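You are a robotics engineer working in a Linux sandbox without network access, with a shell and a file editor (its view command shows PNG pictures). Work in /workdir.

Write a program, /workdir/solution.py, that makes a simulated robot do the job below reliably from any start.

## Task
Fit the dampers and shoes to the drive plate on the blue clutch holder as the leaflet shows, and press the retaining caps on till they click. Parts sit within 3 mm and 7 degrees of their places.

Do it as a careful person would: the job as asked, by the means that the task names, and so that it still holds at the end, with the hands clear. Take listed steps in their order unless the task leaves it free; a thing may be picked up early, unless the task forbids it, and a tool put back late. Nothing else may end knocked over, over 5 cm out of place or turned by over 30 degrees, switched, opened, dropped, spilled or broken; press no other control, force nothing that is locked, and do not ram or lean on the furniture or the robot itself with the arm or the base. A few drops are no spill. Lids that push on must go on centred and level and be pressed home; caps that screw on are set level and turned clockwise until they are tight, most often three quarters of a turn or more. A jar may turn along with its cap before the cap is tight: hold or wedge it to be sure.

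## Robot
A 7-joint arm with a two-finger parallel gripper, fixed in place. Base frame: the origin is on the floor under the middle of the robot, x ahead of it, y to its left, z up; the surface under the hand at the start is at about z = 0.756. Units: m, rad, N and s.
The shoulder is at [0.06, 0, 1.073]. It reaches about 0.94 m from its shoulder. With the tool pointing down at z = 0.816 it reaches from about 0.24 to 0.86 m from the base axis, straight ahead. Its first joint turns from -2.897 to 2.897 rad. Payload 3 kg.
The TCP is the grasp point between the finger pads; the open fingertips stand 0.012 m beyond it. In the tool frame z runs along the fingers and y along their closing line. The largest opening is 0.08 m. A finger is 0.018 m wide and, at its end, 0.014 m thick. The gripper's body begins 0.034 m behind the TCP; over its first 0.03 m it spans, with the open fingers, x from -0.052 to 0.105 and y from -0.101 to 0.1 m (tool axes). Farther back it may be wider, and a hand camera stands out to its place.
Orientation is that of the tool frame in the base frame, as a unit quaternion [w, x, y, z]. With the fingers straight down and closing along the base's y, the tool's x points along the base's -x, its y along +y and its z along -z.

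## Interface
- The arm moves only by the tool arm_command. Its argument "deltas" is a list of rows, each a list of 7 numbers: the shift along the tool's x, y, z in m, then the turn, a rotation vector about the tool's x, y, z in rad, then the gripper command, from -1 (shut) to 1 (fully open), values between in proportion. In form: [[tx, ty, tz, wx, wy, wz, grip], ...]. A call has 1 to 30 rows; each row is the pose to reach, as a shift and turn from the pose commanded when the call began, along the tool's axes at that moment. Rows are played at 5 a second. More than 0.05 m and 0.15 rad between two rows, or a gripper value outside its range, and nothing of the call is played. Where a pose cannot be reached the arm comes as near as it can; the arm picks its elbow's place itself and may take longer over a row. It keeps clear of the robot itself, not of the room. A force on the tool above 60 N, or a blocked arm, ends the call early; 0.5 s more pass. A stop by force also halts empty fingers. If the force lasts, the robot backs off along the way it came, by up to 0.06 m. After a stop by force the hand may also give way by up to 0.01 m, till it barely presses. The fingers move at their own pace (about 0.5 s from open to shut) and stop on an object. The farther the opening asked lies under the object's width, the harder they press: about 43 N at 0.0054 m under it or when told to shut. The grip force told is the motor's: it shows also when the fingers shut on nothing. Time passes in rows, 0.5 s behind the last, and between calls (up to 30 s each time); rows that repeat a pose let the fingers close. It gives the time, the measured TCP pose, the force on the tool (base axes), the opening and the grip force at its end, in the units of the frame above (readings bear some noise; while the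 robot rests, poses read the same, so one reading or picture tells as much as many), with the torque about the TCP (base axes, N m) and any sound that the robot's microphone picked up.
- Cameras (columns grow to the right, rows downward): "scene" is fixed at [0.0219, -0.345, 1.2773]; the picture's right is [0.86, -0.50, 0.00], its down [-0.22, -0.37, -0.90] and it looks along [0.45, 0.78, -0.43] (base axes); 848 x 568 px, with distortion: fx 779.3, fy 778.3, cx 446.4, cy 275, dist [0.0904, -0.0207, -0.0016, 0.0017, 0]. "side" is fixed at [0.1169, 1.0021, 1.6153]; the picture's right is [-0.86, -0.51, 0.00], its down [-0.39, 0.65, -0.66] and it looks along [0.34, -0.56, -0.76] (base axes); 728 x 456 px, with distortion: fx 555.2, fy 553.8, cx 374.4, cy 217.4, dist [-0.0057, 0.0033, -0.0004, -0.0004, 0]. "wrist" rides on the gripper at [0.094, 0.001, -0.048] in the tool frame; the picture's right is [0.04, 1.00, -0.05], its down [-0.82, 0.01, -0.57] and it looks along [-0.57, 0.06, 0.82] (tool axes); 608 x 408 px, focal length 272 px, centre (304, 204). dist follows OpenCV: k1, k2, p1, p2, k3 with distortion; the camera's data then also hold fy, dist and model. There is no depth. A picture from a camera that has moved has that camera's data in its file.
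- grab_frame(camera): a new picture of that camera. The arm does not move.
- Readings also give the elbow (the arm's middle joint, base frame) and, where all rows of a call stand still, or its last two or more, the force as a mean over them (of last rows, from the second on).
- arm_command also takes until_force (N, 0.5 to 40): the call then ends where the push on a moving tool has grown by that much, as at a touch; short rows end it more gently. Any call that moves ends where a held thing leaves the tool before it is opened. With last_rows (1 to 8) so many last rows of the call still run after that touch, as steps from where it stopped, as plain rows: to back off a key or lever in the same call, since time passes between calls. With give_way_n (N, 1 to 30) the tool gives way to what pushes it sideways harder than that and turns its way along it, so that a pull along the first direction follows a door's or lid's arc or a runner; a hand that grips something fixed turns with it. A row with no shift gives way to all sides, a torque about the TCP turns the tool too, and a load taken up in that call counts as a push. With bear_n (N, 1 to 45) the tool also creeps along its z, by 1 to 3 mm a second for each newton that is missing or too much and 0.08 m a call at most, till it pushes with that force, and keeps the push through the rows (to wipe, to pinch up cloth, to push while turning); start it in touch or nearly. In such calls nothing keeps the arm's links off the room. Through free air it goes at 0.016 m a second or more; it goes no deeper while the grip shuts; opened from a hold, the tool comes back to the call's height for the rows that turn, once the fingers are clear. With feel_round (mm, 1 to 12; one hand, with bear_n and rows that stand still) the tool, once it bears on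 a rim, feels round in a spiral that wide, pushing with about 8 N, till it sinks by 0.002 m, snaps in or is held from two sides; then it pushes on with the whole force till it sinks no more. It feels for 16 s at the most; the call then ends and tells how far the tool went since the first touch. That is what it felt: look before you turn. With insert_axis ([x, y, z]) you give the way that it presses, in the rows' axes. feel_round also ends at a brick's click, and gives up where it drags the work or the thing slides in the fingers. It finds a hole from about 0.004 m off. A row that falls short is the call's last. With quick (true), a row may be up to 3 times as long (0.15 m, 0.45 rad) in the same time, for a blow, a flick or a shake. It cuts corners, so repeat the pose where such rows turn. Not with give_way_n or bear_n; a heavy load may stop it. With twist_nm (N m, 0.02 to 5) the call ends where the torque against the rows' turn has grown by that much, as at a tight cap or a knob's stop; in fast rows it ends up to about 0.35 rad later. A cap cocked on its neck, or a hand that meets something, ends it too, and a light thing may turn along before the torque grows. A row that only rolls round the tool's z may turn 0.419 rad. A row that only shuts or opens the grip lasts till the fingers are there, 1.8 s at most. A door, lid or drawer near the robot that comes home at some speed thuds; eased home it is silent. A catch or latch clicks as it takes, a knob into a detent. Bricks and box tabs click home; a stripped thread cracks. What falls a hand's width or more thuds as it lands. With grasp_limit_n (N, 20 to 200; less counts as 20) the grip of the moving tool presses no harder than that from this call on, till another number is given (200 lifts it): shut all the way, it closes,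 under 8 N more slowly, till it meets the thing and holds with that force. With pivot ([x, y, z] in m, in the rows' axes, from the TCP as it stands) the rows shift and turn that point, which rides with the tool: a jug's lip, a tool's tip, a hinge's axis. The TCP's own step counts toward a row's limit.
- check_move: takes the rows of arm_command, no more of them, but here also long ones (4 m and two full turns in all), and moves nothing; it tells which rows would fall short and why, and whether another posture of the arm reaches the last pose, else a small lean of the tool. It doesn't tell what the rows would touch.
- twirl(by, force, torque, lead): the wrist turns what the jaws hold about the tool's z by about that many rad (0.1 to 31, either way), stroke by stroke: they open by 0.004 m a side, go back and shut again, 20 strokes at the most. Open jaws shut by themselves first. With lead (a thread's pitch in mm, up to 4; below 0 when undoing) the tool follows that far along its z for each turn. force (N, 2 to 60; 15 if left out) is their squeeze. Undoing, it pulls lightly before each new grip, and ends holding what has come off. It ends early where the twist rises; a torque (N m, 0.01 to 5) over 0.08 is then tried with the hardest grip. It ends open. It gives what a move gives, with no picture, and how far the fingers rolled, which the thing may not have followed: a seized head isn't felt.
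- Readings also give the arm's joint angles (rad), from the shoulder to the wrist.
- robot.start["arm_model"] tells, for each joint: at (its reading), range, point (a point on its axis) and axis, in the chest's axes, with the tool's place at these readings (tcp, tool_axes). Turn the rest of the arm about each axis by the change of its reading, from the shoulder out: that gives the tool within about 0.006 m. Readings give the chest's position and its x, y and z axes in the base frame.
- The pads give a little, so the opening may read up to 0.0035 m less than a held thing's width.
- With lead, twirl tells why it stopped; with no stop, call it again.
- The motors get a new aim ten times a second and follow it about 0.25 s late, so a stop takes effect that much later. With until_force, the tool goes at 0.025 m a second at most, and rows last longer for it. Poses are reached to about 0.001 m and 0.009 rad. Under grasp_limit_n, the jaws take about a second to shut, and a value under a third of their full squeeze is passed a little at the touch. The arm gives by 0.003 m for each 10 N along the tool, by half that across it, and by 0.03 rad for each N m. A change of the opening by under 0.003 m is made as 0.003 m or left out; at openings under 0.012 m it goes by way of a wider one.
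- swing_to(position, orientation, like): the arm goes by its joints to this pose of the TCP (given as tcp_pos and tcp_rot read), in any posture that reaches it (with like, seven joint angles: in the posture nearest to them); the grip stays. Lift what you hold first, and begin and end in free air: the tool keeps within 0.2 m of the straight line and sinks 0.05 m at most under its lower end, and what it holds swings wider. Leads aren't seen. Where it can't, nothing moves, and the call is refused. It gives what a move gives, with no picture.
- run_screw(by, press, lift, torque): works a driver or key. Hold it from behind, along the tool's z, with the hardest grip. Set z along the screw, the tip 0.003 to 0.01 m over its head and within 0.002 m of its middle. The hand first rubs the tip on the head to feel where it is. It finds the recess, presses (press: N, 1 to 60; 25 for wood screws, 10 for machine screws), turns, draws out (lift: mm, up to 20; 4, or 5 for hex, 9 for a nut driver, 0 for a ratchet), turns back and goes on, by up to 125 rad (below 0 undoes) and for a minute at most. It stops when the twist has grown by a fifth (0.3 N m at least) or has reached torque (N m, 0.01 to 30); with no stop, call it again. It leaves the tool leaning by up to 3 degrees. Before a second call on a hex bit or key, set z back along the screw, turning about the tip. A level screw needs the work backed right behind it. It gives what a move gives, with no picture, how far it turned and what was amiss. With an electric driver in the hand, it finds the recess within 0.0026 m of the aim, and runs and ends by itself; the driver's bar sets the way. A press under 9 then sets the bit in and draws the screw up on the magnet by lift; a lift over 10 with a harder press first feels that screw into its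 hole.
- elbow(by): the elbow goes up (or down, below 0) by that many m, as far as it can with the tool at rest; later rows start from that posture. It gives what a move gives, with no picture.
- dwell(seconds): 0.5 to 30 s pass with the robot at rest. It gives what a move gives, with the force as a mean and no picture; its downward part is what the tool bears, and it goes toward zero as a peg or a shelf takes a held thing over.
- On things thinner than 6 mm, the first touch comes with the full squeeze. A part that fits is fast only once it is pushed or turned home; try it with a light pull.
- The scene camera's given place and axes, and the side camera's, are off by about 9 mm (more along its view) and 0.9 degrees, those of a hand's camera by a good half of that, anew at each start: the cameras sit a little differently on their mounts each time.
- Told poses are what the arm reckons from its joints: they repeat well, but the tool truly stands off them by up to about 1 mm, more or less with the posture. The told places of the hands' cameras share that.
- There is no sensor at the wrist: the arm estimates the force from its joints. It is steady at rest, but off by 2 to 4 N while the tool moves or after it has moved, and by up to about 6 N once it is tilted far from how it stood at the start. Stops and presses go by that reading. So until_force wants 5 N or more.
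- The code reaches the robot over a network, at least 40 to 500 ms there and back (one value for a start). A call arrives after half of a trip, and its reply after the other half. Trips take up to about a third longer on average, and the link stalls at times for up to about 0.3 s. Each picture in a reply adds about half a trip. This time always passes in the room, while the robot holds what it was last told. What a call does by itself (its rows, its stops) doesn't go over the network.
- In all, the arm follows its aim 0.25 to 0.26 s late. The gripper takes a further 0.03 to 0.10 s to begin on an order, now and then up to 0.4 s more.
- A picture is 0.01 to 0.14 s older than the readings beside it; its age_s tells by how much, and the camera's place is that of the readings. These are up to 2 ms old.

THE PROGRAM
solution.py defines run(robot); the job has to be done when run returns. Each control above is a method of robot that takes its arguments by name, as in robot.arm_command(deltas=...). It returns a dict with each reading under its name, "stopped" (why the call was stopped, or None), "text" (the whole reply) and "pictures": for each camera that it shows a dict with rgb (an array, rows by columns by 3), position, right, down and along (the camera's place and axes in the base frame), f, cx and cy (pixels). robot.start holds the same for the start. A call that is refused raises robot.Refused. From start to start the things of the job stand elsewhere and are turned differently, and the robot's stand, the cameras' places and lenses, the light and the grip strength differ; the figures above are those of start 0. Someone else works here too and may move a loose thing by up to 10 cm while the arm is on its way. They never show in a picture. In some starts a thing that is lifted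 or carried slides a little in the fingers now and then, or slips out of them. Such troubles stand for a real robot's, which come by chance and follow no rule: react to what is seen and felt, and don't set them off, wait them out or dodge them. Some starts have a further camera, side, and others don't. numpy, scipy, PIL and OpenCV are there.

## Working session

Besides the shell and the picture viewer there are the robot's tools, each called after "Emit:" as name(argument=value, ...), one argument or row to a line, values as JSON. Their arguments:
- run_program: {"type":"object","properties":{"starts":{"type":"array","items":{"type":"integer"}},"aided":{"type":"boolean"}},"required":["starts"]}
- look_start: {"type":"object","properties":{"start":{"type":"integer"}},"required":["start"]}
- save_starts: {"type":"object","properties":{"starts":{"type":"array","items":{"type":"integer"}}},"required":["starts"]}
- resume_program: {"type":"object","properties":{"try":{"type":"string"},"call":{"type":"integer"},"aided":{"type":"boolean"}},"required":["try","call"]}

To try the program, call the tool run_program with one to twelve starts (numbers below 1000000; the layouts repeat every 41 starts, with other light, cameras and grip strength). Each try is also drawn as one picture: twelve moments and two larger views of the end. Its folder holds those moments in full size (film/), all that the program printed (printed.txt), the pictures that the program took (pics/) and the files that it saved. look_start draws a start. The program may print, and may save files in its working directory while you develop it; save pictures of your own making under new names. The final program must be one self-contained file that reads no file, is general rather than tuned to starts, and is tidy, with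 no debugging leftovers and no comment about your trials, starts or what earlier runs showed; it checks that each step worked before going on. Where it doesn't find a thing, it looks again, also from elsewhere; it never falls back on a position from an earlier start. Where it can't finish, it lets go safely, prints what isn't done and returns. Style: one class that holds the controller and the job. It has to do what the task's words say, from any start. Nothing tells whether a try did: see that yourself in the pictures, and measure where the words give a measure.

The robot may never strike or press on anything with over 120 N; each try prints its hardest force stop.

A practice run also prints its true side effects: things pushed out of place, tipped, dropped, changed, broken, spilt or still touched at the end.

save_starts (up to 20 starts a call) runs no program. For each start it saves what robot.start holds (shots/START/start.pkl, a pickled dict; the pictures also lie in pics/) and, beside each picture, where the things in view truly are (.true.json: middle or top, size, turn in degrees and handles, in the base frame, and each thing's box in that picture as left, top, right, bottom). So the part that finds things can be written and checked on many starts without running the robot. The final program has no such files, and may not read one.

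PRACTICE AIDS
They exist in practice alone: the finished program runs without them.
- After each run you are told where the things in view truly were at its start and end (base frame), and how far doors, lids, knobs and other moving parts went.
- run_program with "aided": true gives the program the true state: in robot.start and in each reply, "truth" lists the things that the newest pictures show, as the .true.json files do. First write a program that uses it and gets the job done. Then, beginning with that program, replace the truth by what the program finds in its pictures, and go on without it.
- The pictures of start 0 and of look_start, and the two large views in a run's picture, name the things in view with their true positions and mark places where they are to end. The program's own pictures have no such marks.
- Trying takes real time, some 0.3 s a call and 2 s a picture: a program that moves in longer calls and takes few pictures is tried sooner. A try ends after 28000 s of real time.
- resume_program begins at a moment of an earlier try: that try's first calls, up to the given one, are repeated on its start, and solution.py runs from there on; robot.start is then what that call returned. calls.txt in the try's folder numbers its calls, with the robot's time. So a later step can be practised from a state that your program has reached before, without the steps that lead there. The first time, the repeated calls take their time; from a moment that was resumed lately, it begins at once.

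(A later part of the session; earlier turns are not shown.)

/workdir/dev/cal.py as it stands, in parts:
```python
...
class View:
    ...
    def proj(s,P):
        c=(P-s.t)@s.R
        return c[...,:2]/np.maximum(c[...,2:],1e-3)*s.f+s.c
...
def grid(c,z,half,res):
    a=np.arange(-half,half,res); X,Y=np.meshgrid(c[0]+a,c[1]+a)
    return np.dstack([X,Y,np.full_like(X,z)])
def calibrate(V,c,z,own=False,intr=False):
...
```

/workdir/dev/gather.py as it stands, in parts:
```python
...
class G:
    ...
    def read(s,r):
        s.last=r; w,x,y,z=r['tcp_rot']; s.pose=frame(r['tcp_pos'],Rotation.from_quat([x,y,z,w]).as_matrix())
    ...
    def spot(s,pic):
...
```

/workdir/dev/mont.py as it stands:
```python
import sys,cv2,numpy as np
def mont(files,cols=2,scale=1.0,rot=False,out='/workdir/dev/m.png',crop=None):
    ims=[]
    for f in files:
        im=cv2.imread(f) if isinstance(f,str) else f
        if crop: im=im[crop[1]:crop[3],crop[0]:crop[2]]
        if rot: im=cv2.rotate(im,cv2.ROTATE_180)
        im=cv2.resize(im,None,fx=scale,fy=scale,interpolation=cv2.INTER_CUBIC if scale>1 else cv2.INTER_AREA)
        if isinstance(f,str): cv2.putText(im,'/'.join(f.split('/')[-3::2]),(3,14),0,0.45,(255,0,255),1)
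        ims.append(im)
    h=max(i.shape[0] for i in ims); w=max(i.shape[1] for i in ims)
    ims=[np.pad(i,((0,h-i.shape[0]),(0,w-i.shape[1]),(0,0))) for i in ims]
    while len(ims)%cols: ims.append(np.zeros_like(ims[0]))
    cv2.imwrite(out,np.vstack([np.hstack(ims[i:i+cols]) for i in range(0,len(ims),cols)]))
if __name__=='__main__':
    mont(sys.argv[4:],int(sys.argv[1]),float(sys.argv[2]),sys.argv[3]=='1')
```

View /workdir/dev/m.png

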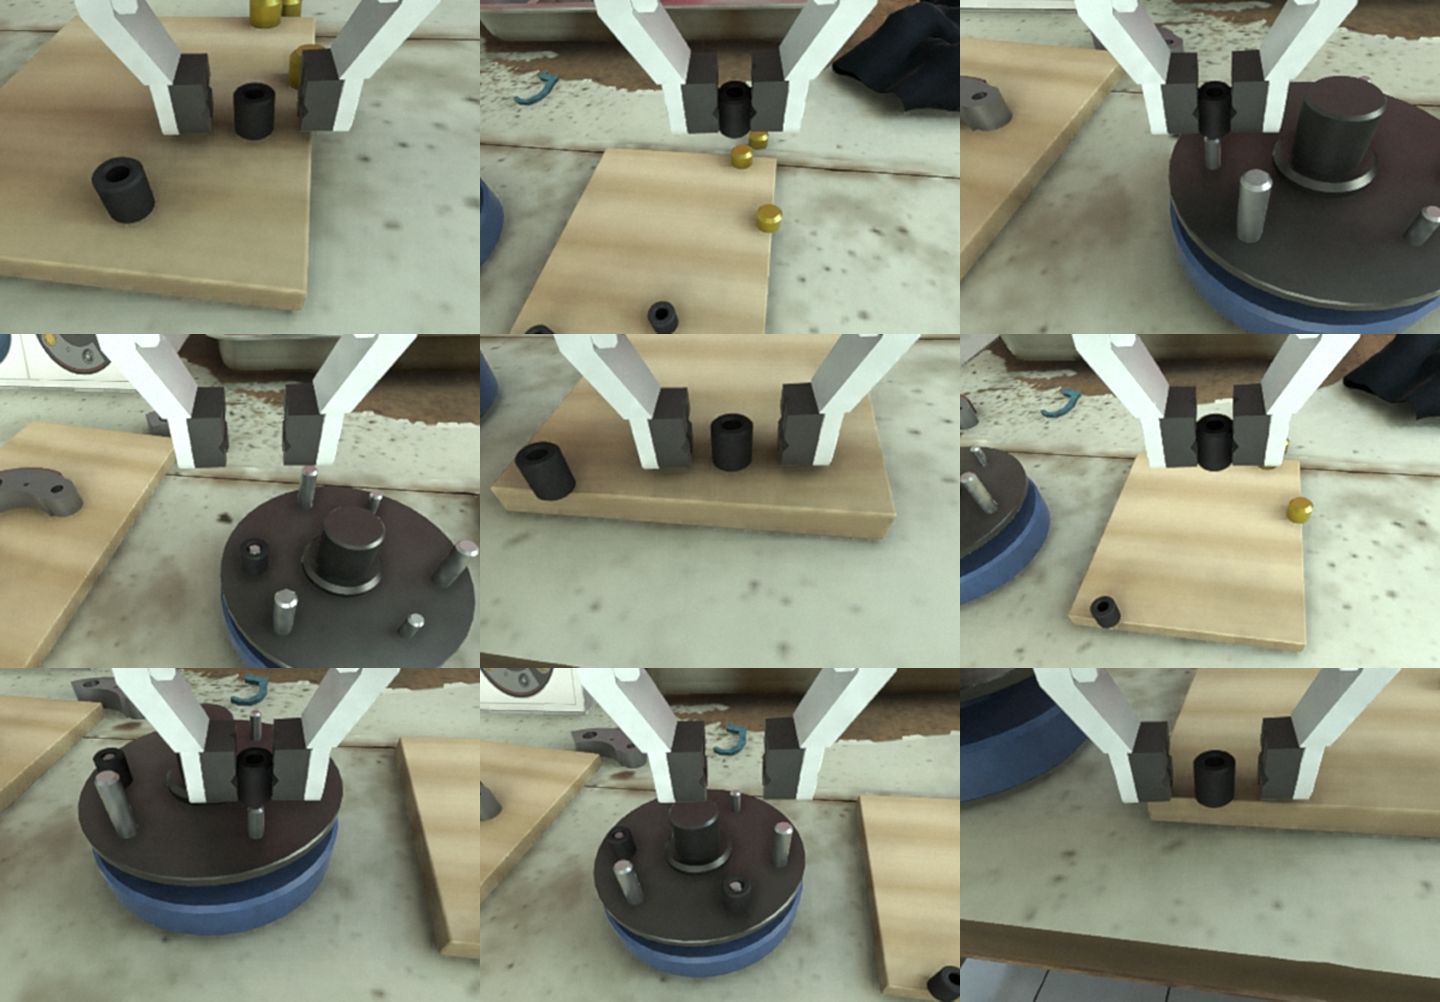

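```bash
cd /workdir && python -c "
import pickle,glob,sys,cv2,numpy as np
sys.path.insert(0,'dev')
from mont import mont
L=pickle.load(open('runs/008_start0/log.pkl','rb'))
ims=[r['pictures']['wrist']['rgb'][...,::-1] for n,r in L if 'wrist' in r['pictures']]
g=lambda im:(255*(im/255.)**0.5).astype(np.uint8)
a=cv2.imread('runs/010_start0/pics/002_wrist.png')
print(a.shape)
sel=[g(a[270:390,130:250]),g(a[270:390,340:460]),g(ims[0][270:390,230:350]),g(ims[1][270:390,230:350]),g(ims[18][270:390,230:350]),g(ims[19][270:390,230:350])]
mont(sel,3,4,True)
mont([ims[k] for k in (12,13,14,15,16,20)],3,1.2,True,crop=(100,130,500,408),out='dev/m1.png')
"
```

```text
(408, 608, 3)
```

View /workdir/dev/m.png

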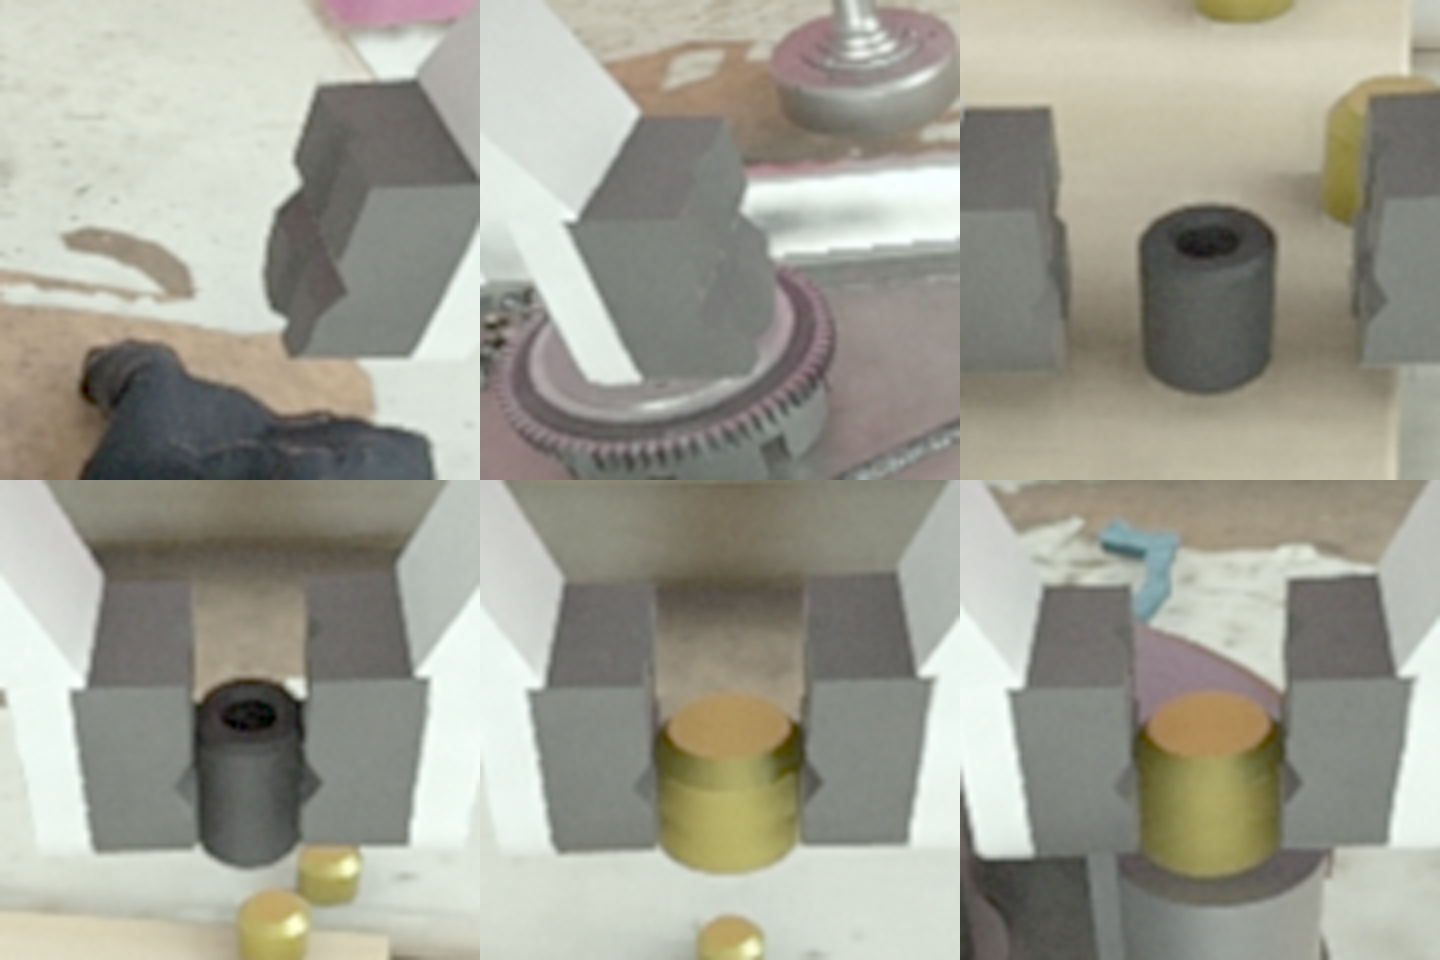

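View /workdir/dev/m1.png

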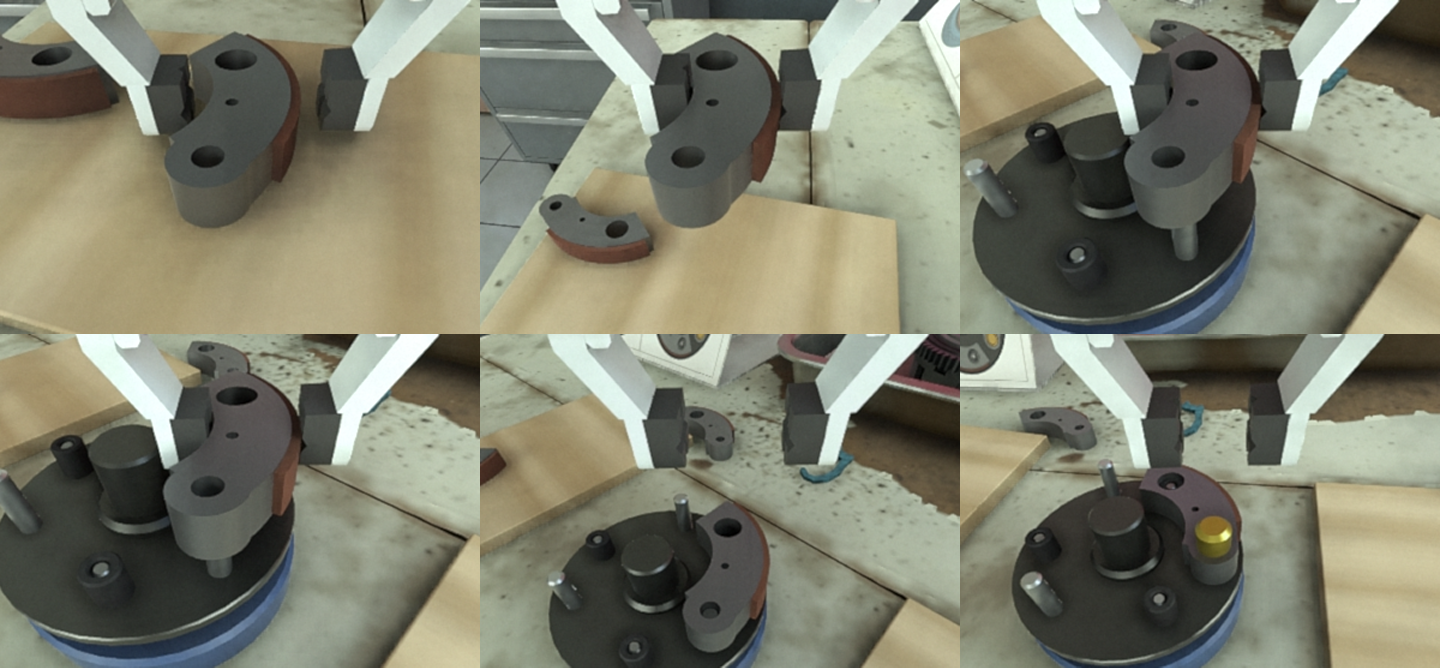

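```bash
cd /workdir
cat > dev/data.py <<'E'
import pickle,glob,cv2,numpy as np
np.set_printoptions(precision=3,suppress=True,linewidth=220)
RUNS={int(d.split('start')[1]):d for d in sorted(glob.glob('/workdir/runs/009_*')+glob.glob('/workdir/runs/01[01]_*'))}
def load(s):
    log,things,parts,mount=pickle.load(open(RUNS[s]+'/log.pkl','rb'))
    fs=sorted(glob.glob(RUNS[s]+'/pics/*wrist.png'))[1:]
    out=[]
    for (n,pic,last),f in zip(log,fs):
        out.append((n,dict(pic,rgb=np.ascontiguousarray(cv2.imread(f)[...,::-1])),last))
    return out,things,parts,mount
E
cat > dev/t3.py <<'E'
import sys,time,itertools; sys.path.insert(0,'dev')
from data import *
import cal
from scipy.spatial.transform import Rotation as Rot
from scipy.optimize import least_squares
def rv(w): return Rot.from_rotvec(w).as_matrix()
def run(s,use):
    L,things,parts,mount=load(s)
    P=[p for n,p,l in L if n in use]; names=[n for n,p,l in L if n in use]
    t0=time.time()
    sift=cv2.SIFT_create(1000,contrastThreshold=0.01,enable_precise_upscale=True); F=[]
    for p in P:
        m=np.full((408,608),255,np.uint8); m[270:,:240]=0; m[270:,370:]=0
        k,d=sift.detectAndCompute(cv2.cvtColor(p['rgb'],cv2.COLOR_RGB2GRAY),m)
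        uv=np.array([q.pt for q in k]); r=np.c_[(uv-[303.5,203.5])/p['f'],np.ones(len(uv))]
        F.append((r/np.linalg.norm(r,axis=1,keepdims=True),np.sqrt(d/d.sum(1,keepdims=True))))
    R=np.array([Rot.from_matrix(np.array([p['right'],p['down'],p['along']]).T).as_matrix() for p in P]); T=np.array([p['position'] for p in P])
    I=[];D=[]
    for i,j in itertools.combinations(range(len(P)),2):
        if not 0.04<np.linalg.norm(T[i]-T[j])<0.32: continue
        S=F[i][1]@F[j][1].T; b=S.argmax(1); a=np.arange(len(b)); top=S[a,b]; mutual=S.argmax(0)[b]==a; S[a,b]=0
        ok=mutual&((1-top)<0.7*(1-S.max(1)))
        I+= [(i,j)]*ok.sum(); D.append(np.stack([F[i][0][a[ok]],F[j][0][b[ok]]],1))
    I=np.array(I); D=np.concatenate(D)
    def tri(x):
        o=(T+R@x[:3]*1e-3)[I]; d=np.einsum('nkij,nkj->nki',(R@rv(x[3:]*1e-3))[I],D)
        n=np.cross(d[:,0],d[:,1]); nn=np.sum(n*n,1); b=o[:,1]-o[:,0]
        t=np.stack([np.sum(np.cross(b,d[:,k])*n,1)/nn for k in (1,0)],1)
        return np.sum(b*n,1)/np.sqrt(nn)/np.linalg.norm(t,axis=1)*1000,(o+d*t[...,None]).mean(1),t.min(1)
    x=np.zeros(6); n0=len(I)
    for tol in (40,8,3):
        e,X,t=tri(x); ok=(abs(e)<tol)&(t>0.05)&(t<0.7); I=I[ok]; D=D[ok]
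        _,inv,cnt=np.unique(I[:,0]*100+I[:,1],return_inverse=True,return_counts=True); w=np.sqrt(20/(20+cnt[inv]))
        x=least_squares(lambda x:np.r_[np.arcsinh(tri(x)[0]/(tol/4))*w,x/20],x).x
    e,X,t=tri(x); z=X[:,2]; z=z[abs(z-0.756)<0.03]; z0=np.median(z); z0=np.median(z[abs(z-z0)<0.004])
    isc=np.array([n=='cal' for n in names])
    print(s,n0,len(I),'calpairs',isc[I].all(1).sum(),'med %.2f'%np.median(abs(e)),x.round(1),'dz %.1f'%((z0-things[0]['foot_top_z'][0])*1000),'%.1fs'%(time.time()-t0))
    return L,things,X,x,z0
if __name__=='__main__':
  for s in map(int,sys.argv[1:]):
    L,things,X,x,z0=run(s,('survey','cal','find'))
    run(s,('cal',))
    cal.View.fix=np.zeros(6); V=[cal.View(p) for n,p,l in L if n=='cal']
    import io,contextlib
    with contextlib.redirect_stdout(io.StringIO()): z=cal.calibrate(V,things[0]['centre'],0.756)
    print('   ncc',(cal.View.fix*1000).round(1),'dz %.1f'%((z-things[0]['foot_top_z'][0])*1000))
E
python dev/t3.py 0 2 4 5 6 8 11
```

```text
0 10262 5808 calpairs 510 med 0.47 [-1.5  1.7 -2.4 -6.4  1.2  5.5] dz -0.1 1.2s
0 1176 505 calpairs 505 med 0.49 [-1.2  2.3 -3.1 -4.8  0.2  3.9] dz 0.4 0.4s
   ncc [-1.2  2.  -2.8 -5.6 -0.4  5.8] dz 0.1
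2 9470 4959 calpairs 454 med 0.57 [ 5.6  3.  -4.5 -4.1 -0.9  0.7] dz -0.4 1.2s
2 1187 461 calpairs 461 med 0.44 [ 5.5  3.1 -4.  -3.9  0.6 -4.5] dz 0.3 0.4s
   ncc [ 5.8  2.7 -3.3 -4.5 -0.7 -2.9] dz -0.4
4 13692 9207 calpairs 967 med 0.54 [0.7 0.6 0.5 2.8 1.4 2.9] dz 0.7 1.5s
4 1535 974 calpairs 974 med 0.61 [1.  0.6 0.1 2.8 0.2 4.8] dz 0.4 0.4s
   ncc [ 0.9  0.6 -0.4  2.4  0.3  4.7] dz 0.4
5 9169 4913 calpairs 465 med 0.52 [ 4.  -5.4  5.6 -9.3 -0.9 -1.7] dz -0.1 1.2s
5 1124 471 calpairs 471 med 0.40 [ 3.9 -5.3  5.1 -8.8  0.2 -6.5] dz -0.3 0.4s
   ncc [ 4.  -5.4  4.9 -9.2 -0.6 -4.1] dz -0.5
6 10355 6025 calpairs 513 med 0.59 [-2.  -1.4  1.7 -5.9 -6.  -3.5] dz -0.2 1.3s
6 1084 516 calpairs 516 med 0.71 [-2.2 -0.8  1.8 -3.7 -5.6 -1. ] dz -0.0 0.4s
   ncc [-2.  -0.7  1.  -3.7 -5.8 -1.8] dz 0.1
8 9673 5661 calpairs 420 med 0.63 [-0.7  0.9  0.6 -3.5 -6.2 -3.8] dz 0.9 1.3s
8 989 426 calpairs 426 med 0.67 [-0.6  0.3  1.1 -5.2 -6.3 -4.9] dz 0.2 0.4s
   ncc [-0.7  0.7  1.5 -4.8 -5.8 -4.7] dz 1.1
11 10288 6511 calpairs 1017 med 0.63 [  1.5  -0.9   2.6   1.3  -7.7 -11.4] dz 0.5 1.4s
11 1583 1027 calpairs 1027 med 0.65 [ 1.7 -0.8  2.7  1.  -9.2 -7.5] dz 0.9 0.4s
   ncc [ 1.6 -1.2  3.6 -0.2 -8.8 -7.9] dz 0.7
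```

```bash
cd /workdir && cat > dev/t4.py <<'E'
import sys; sys.path.insert(0,'dev')
from t3 import *
from mont import mont
from scipy.spatial import cKDTree
ims=[]
for s in map(int,sys.argv[1:]):
    L,things,X,x,z0=run(s,('survey','cal','find'))
    cal.View.fix=x*1e-3; V=[cal.View(p) for n,p,l in L if n=='survey']; c=things[0]['centre']
    G=cal.grid(c,z0+0.012,0.48,0.002); O=[]
    for v in V:
        im=v.rgb.astype(np.float32); im[270:,:240]=np.nan; im[270:,370:]=np.nan
        uv=v.proj(G).astype(np.float32); O.append(cv2.remap(im,uv[...,0],uv[...,1],1,borderValue=(np.nan,)*3))
    im=np.nan_to_num(np.nanmedian(O,0))[...,::-1].astype(np.uint8).copy()
    Y=X[(X[:,2]>z0+0.03)]; Y=np.unique(np.round(Y/0.008),axis=0)*0.008
    d,_=cKDTree(Y).query(Y,6); 
    for p,dd in zip(Y,d[:,-1]):
        col=cv2.applyColorMap(np.array([[min(255,(p[2]-z0)/0.2*255)]],np.uint8),cv2.COLORMAP_JET)[0,0].tolist()
        cv2.circle(im,(int((p[0]-c[0]+.48)/.002),int((p[1]-c[1]+.48)/.002)),2 if dd<0.03 else 0,col,-1)
    ims.append(im[::-1])
mont(ims,3,1)
E
python dev/t4.py 0 2 28 22 12 39 2>/dev/null
```

```text
0 10262 5808 calpairs 510 med 0.47 [-1.5  1.7 -2.4 -6.4  1.2  5.5] dz -0.1 1.2s
2 9470 4959 calpairs 454 med 0.57 [ 5.6  3.  -4.5 -4.1 -0.9  0.7] dz -0.4 1.1s
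28 7611 4117 calpairs 790 med 0.50 [ -2.1   5.1   2.4 -14.4   6.1   8.7] dz -0.8 1.0s
22 10211 6398 calpairs 1435 med 0.55 [ -0.5   0.7 -10.1   6.   -6.9   3. ] dz 0.9 1.1s
12 9463 5787 calpairs 869 med 0.50 [  1.8  -2.5 -17.8  -7.3  -3.9  -4. ] dz 0.2 1.2s
39 9209 5201 calpairs 530 med 0.49 [ -0.2  -2.4 -10.1   8.7   2.    1.6] dz 0.1 1.0s
```

View /workdir/dev/m.png

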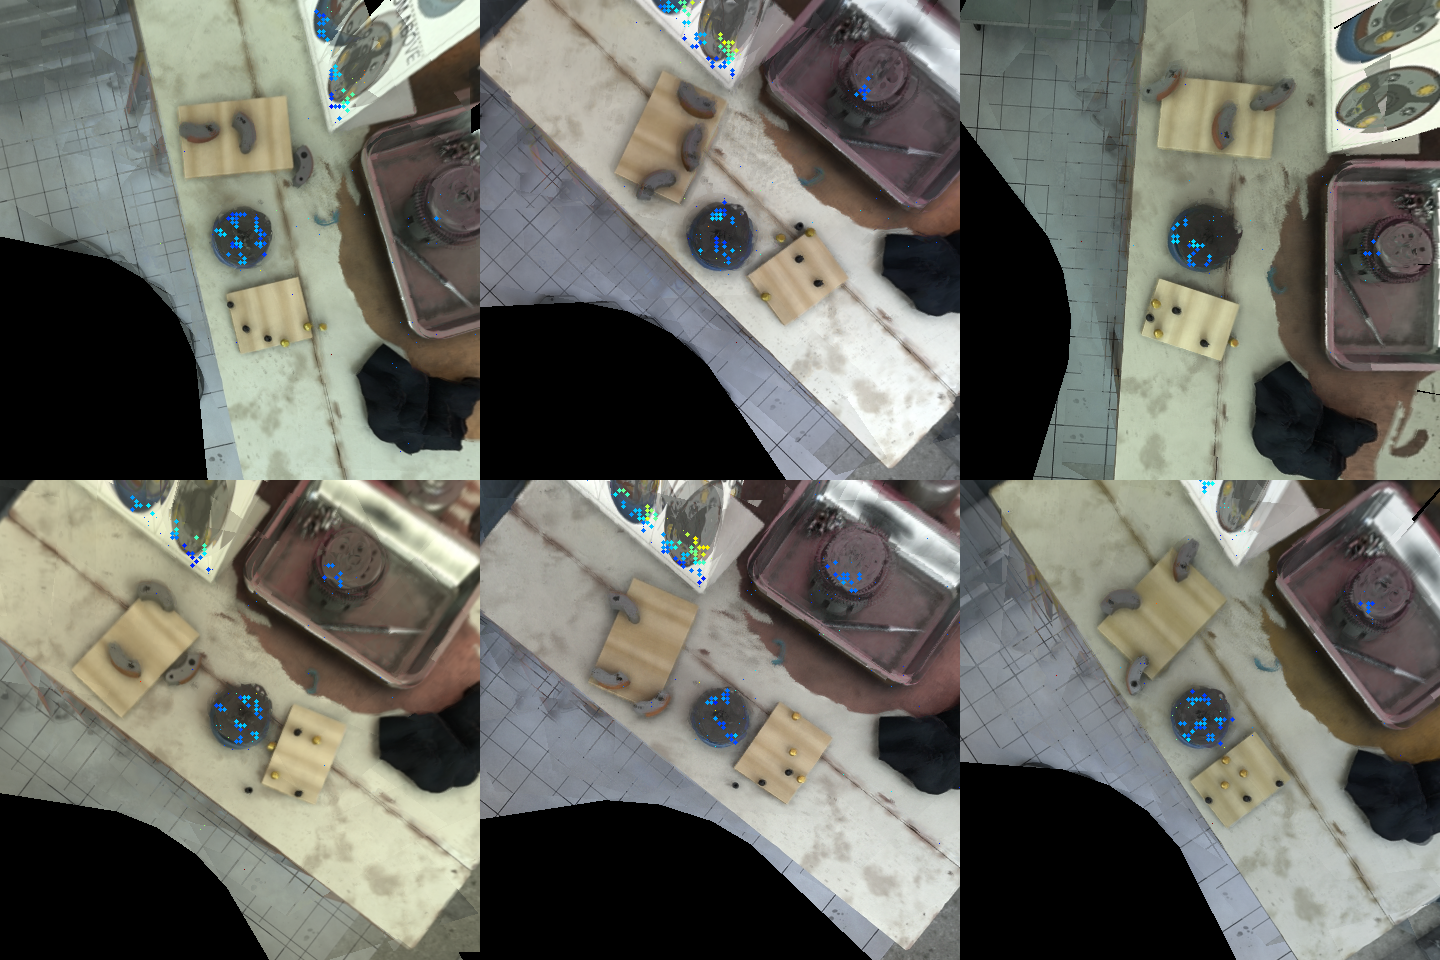

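```bash
mkdir -p /workdir/src && cd /workdir && cat > src/00_head.py <<'E'
"""Fits the dampers, shoes and retaining caps of a centrifugal clutch to its drive plate.

Lengths are in m and angles in rad, except in the drawings of the hand and the parts,
which are in mm and degrees. A pose is a 4 x 4 matrix in the base frame.
"""
import itertools
from types import SimpleNamespace as Record

import cv2
import numpy as np
from numpy.linalg import inv, norm
from scipy import fft
from scipy.ndimage import gaussian_filter1d
from scipy.optimize import least_squares
from scipy.spatial import cKDTree
from scipy.spatial.transform import Rotation

MM = 1e-3
UP = np.array([0.0, 0.0, 1.0])
SHOULDER = np.array([0.06, 0.0, 1.073])
NOMINAL_BENCH = 0.756
KINDS = ("damper", "shoe", "cap")

# The clutch; its common scale is measured at each start.
PLATE_RADIUS, PLATE_HEIGHT = 55.0, 37.7
HUB_RADIUS, HUB_HEIGHT = 11.9, 25.4
PIVOT = Record(circle=42.0, angle=0.0, radius=3.9, height=23.3)
PEG = Record(circle=39.07, angle=72.0, radius=2.57, height=11.7)
HEIGHT = {"damper": 12.7, "shoe": 14.7, "cap": 10.8}
RADIUS = {"damper": 6.3, "cap": 7.3}
SHOE_INNER, SHOE_OUTER, SHOE_LINING, SHOE_END = 28.7, 51.2, 53.7, 94.0
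SHOE_MIDDLE = (36.0, 42.0)
BOARD = 0.010

# The plan of the bench on which parts and free room are sought.
CELL, CELLS = 0.002, 450


def turn(vector):
    return Rotation.from_rotvec(vector).as_matrix()


def rotvec(matrix):
    return Rotation.from_matrix(matrix[:3, :3]).as_rotvec()


def frame(position=(0, 0, 0), rotation=np.eye(3)):
    pose = np.eye(4)
    pose[:3, :3], pose[:3, 3] = rotation[:3, :3], position
    return pose


def apply(pose, points):
    return np.asarray(points) @ pose[:3, :3].T + pose[:3, 3]


def shifted(pose, by):
    return frame(pose[:3, 3] + by, pose)


def hand(yaw, pitch=0.0, roll=0.0):
    """Fingers down and camera facing along yaw; pitch above 0 raises the camera."""
    return Rotation.from_euler("ZYX", [yaw, np.pi + pitch, roll]).as_matrix()


def heading(angle):
    return np.stack([np.cos(angle), np.sin(angle), np.zeros_like(angle)], -1)


def polar(distance, degrees):
    return distance * heading(np.radians(degrees))


def azimuth(point):
    return np.arctan2(point[..., 1] - SHOULDER[1], point[..., 0] - SHOULDER[0])


def apart(a, b=SHOULDER):
    """Level distance."""
    return norm((a - b)[..., :2], axis=-1)


def wrap(angle, period=2 * np.pi):
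    return (angle + period / 2) % period - period / 2


def tilt(pose):
    return np.arccos(np.clip(pose[2, 2], -1, 1))


def arc(radius, z, centre=0.0, span=(0, 360), count=41):
    return centre + polar(radius, np.linspace(*span, count)) + z * UP


def lathe(profile, centre=0.0):
    return np.vstack([arc(radius, z, centre)[:-1] for radius, z in profile])


def box(x, y, z):
    return np.array(list(itertools.product(x, y, z)), float)


def blur(image, sigma):
    return cv2.GaussianBlur(image, (0, 0), sigma)


def disc(radius):
    return cv2.getStructuringElement(cv2.MORPH_ELLIPSE, (2 * round(radius / CELL) + 1,) * 2)


def likeness(kind, rgb):
    """Grows with the yellow of brass for caps, and with darkness for all else."""
    red, green, blue = np.moveaxis(np.log(np.maximum(rgb, 0) + 15), -1, 0)
    return (red + 3 * green) / 4 - blue if kind == "cap" else -(red + green + blue) / 3


class ClutchFitter:
E
cat > src/30_pictures.py <<'E'

    # ------------------------------------------------------------------ pictures

    @staticmethod
    def told_pose(picture):
        axes = np.array([picture["right"], picture["down"], picture["along"]]).T
        return frame(picture["position"], turn(rotvec(axes)))

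    def make_view(self, picture):
        """A wrist picture with its camera's pose and a mask of what the fingers leave free."""
        told = self.told_pose(picture)
        view = Record(rgb=blur(picture["rgb"].astype(np.float32), 0.6), told=told, pose=told @ self.fix,
                      tool=told @ inv(self.mount), f=picture["f"], features=None,
                      centre=np.array([picture["cx"], picture["cy"]]) - 0.5)
        free = np.ones(view.rgb.shape[:2], np.uint8)
        tip = box((-9, 9), (0, 15), (-10, 12))
        shank = np.vstack([box((-10, 10), (8, 18), [-8]), box((-12, 12), (14, 32), [-40])])
        for piece, side in itertools.product((tip, shank), (-1, 1)):
            corners = (piece * MM + [0, self.opening / 2, 0]) * [1, side, 1]
            pixels = self.project(view, apply(view.tool, corners))
            cv2.fillConvexPoly(free, cv2.convexHull(np.round(pixels).astype(np.int32)), 0)
        view.free = cv2.erode(free, np.ones((3, 3)), iterations=2 if self.calibrated else 20)
        return view

    @staticmethod
    def project(view, points):
        local = (points - view.pose[:3, 3]) @ view.pose[:3, :3]
        return local[..., :2] / np.maximum(local[..., 2:], 1e-3) * view.f + view.centre

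    @staticmethod
    def sample(image, pixels, how=cv2.INTER_LINEAR):
        return cv2.remap(image, pixels.astype(np.float32), None, how)

    def colours(self, view, points):
        """The colours seen at a grid of points; NaN where the view does not show them."""
        pixels = self.project(view, points)
        rgb = self.sample(view.rgb, pixels)
        rgb[self.sample(view.free.astype(np.float32), pixels) < 0.999] = np.nan
        return rgb

    @staticmethod
    def plan_grid(centre, z, cells=CELLS, cell=CELL):
        steps = (np.arange(cells) - cells // 2) * cell
        x, y = np.meshgrid(centre[0] + steps, centre[1] + steps)
        return np.dstack([x, y, np.full_like(x, z)])

    @staticmethod
    def consensus(layers, share=0.5, least=1):
        """A quantile over the views that have a value; NaN where too few have one."""
        ordered = np.sort(layers, axis=0)
        count = np.isfinite(ordered).sum(0, keepdims=True)
        value = np.take_along_axis(ordered, np.round((count - 1) * share).astype(int), 0)
        return np.where(count >= least, value, np.nan)[0]

    @staticmethod
    def match_features(views):
        """Pairs of view numbers, and the two rays (camera axes) on which they see the same spot."""
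        sift = cv2.SIFT_create(1500, contrastThreshold=0.01, enable_precise_upscale=True)
        for view in views:
            if view.features is None:
                points, codes = sift.detectAndCompute(view.rgb.mean(2).astype(np.uint8), view.free)
                rays = np.c_[(np.array([p.pt for p in points]) - view.centre) / view.f, np.ones(len(points))]
                view.features = rays / norm(rays, axis=1)[:, None], np.sqrt(codes / codes.sum(1)[:, None])
        pairs, rays = [], []
        for (i, one), (j, other) in itertools.combinations(enumerate(views), 2):
            if 0.04 < norm(one.told[:3, 3] - other.told[:3, 3]) < 0.32:
                alike = one.features[1] @ other.features[1].T
                a, b = np.arange(len(alike)), alike.argmax(1)
                best, mutual = alike[a, b], alike.argmax(0)[b] == a
                alike[a, b] = 0
                good = mutual & (1 - best < 0.7 * (1 - alike.max(1)))
                pairs += [(i, j)] * good.sum()
                rays.append(np.stack([one.features[0][a[good]], other.features[0][b[good]]], 1))
        return np.array(pairs), np.concatenate(rays)

    def calibrate(self, views):
        """Finds how the camera truly sits and the bench's height; returns the spots seen, in space."""
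        pairs, rays = self.match_features(views)
        told = np.array([view.told for view in views])

        def cross_rays(x):
            poses = (told @ frame(x[:3] * MM, turn(x[3:] * MM)))[pairs]
            origin, along = poses[..., :3, 3], np.einsum("nkij,nkj->nki", poses[..., :3, :3], rays)
            base, normal = origin[:, 1] - origin[:, 0], np.cross(along[:, 0], along[:, 1])
            sine = norm(normal, axis=1) + 1e-9
            depth = np.stack([(np.cross(base, along[:, k]) * normal).sum(1) / sine ** 2 for k in (1, 0)], 1)
            miss = (base * normal).sum(1) / sine / norm(depth, axis=1)
            return miss, depth.min(1), (origin + along * depth[..., None]).mean(1)

        x = np.zeros(6)
        for tolerance in (0.06, 0.02, 0.008, 0.003):
            miss, depth, _ = cross_rays(x)
            keep = (abs(miss) < tolerance) & (depth > 0.05) & (depth < 0.7)
            pairs, rays = pairs[keep], rays[keep]
            _, group, count = np.unique(pairs @ [len(views), 1], return_inverse=True, return_counts=True)
            weight = np.sqrt(20 / (20 + count[group]))
            x = least_squares(lambda y: np.r_[np.arcsinh(cross_rays(y)[0] * 4 / tolerance) * weight, y / 20], x).x
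        self.fix, self.calibrated = frame(x[:3] * MM, turn(x[3:] * MM)), True
        for view in views:
            view.pose = view.told @ self.fix
        cloud = cross_rays(x)[2]
        for band in (0.03, 0.004):
            self.bench = np.median(cloud[abs(cloud[:, 2] - self.bench) < band, 2])
        return cloud
E
cat > dev/h.py <<'E'
import sys,glob,time,types; sys.path.insert(0,'/workdir/dev')
from data import *
from mont import mont
code=''.join(open(f).read() for f in sorted(glob.glob('/workdir/src/*.py')))
open('/workdir/dev/sol.py','w').write(code)
import sol; from sol import *
def make(s,cal=True):
    L,things,parts,mount=load(s)
    c=object.__new__(ClutchFitter); c.mount=mount; c.fix=np.eye(4); c.calibrated=False; c.opening=0.08; c.bench=0.756; c.scale=1.02
    V={}
    for n,p,l in L: V.setdefault(n,[]).append(c.make_view(p))
    if cal:
        f=f'/workdir/dev/cache/{s}.pkl'
        try: c.fix,c.bench,c.cloud=pickle.load(open(f,'rb'))
        except FileNotFoundError:
            c.cloud=c.calibrate(V['find']+V['survey']+V['cal']); pickle.dump((c.fix,c.bench,c.cloud),open(f,'wb'))
        c.calibrated=True; V={}
        for n,p,l in L: V.setdefault(n,[]).append(c.make_view(p))
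    return c,V,things,parts
def u8(rgb,g=1.0): return np.ascontiguousarray((255*(np.nan_to_num(rgb).clip(0,255)/255)**g).astype(np.uint8)[...,::-1])
E
mkdir -p dev/cache; cat > dev/t5.py <<'E'
from h import *
ims=[];ms=[]
for s in map(int,sys.argv[1:]):
    t=time.time(); c,V,things,parts=make(s); print(s,time.time()-t,c.fix[:3,3]*1e3,rotvec(c.fix)*1e3,c.bench-things[0]['foot_top_z'][0])
    H=things[0]['centre']; G=c.plan_grid(H,c.bench+.012)
    im=u8(c.consensus([c.colours(v,G) for v in V['survey']])); X=c.cloud; z0=c.bench
    Y=X[(X[:,2]>z0+0.03)]; Y=np.unique(np.round(Y/0.008),axis=0)*0.008
    d,_=cKDTree(Y).query(Y,6); 
    for p,dd in zip(Y,d[:,-1]):
        col=cv2.applyColorMap(np.array([[min(255,(p[2]-z0)/0.2*255)]],np.uint8),cv2.COLORMAP_JET)[0,0].tolist()
        cv2.circle(im,(int((p[0]-H[0]+.45)/.002),int((p[1]-H[1]+.45)/.002)),2 if dd<0.03 else 0,col,-1)
    ims.append(im[::-1]); v=V['survey'][1]; ms.append(u8(v.rgb*np.dstack([v.free*0+1,v.free*.4+.6,v.free*.4+.6]))[250:,100:500])
mont(ims+ms,3,1)
E
python dev/t5.py 28 12 39
```

```text
28 2.7856075763702393 [-2.078  5.1    2.438] [-14.35    6.072   8.716] -0.000787364942790636
12 2.8004415035247803 [  1.724  -2.495 -17.735] [-7.263 -3.834 -4.026] 0.0001668523616870088
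39 2.953062057495117 [ -0.184  -2.392 -10.041] [8.703 2.052 1.461] 3.696819148957253e-05
```

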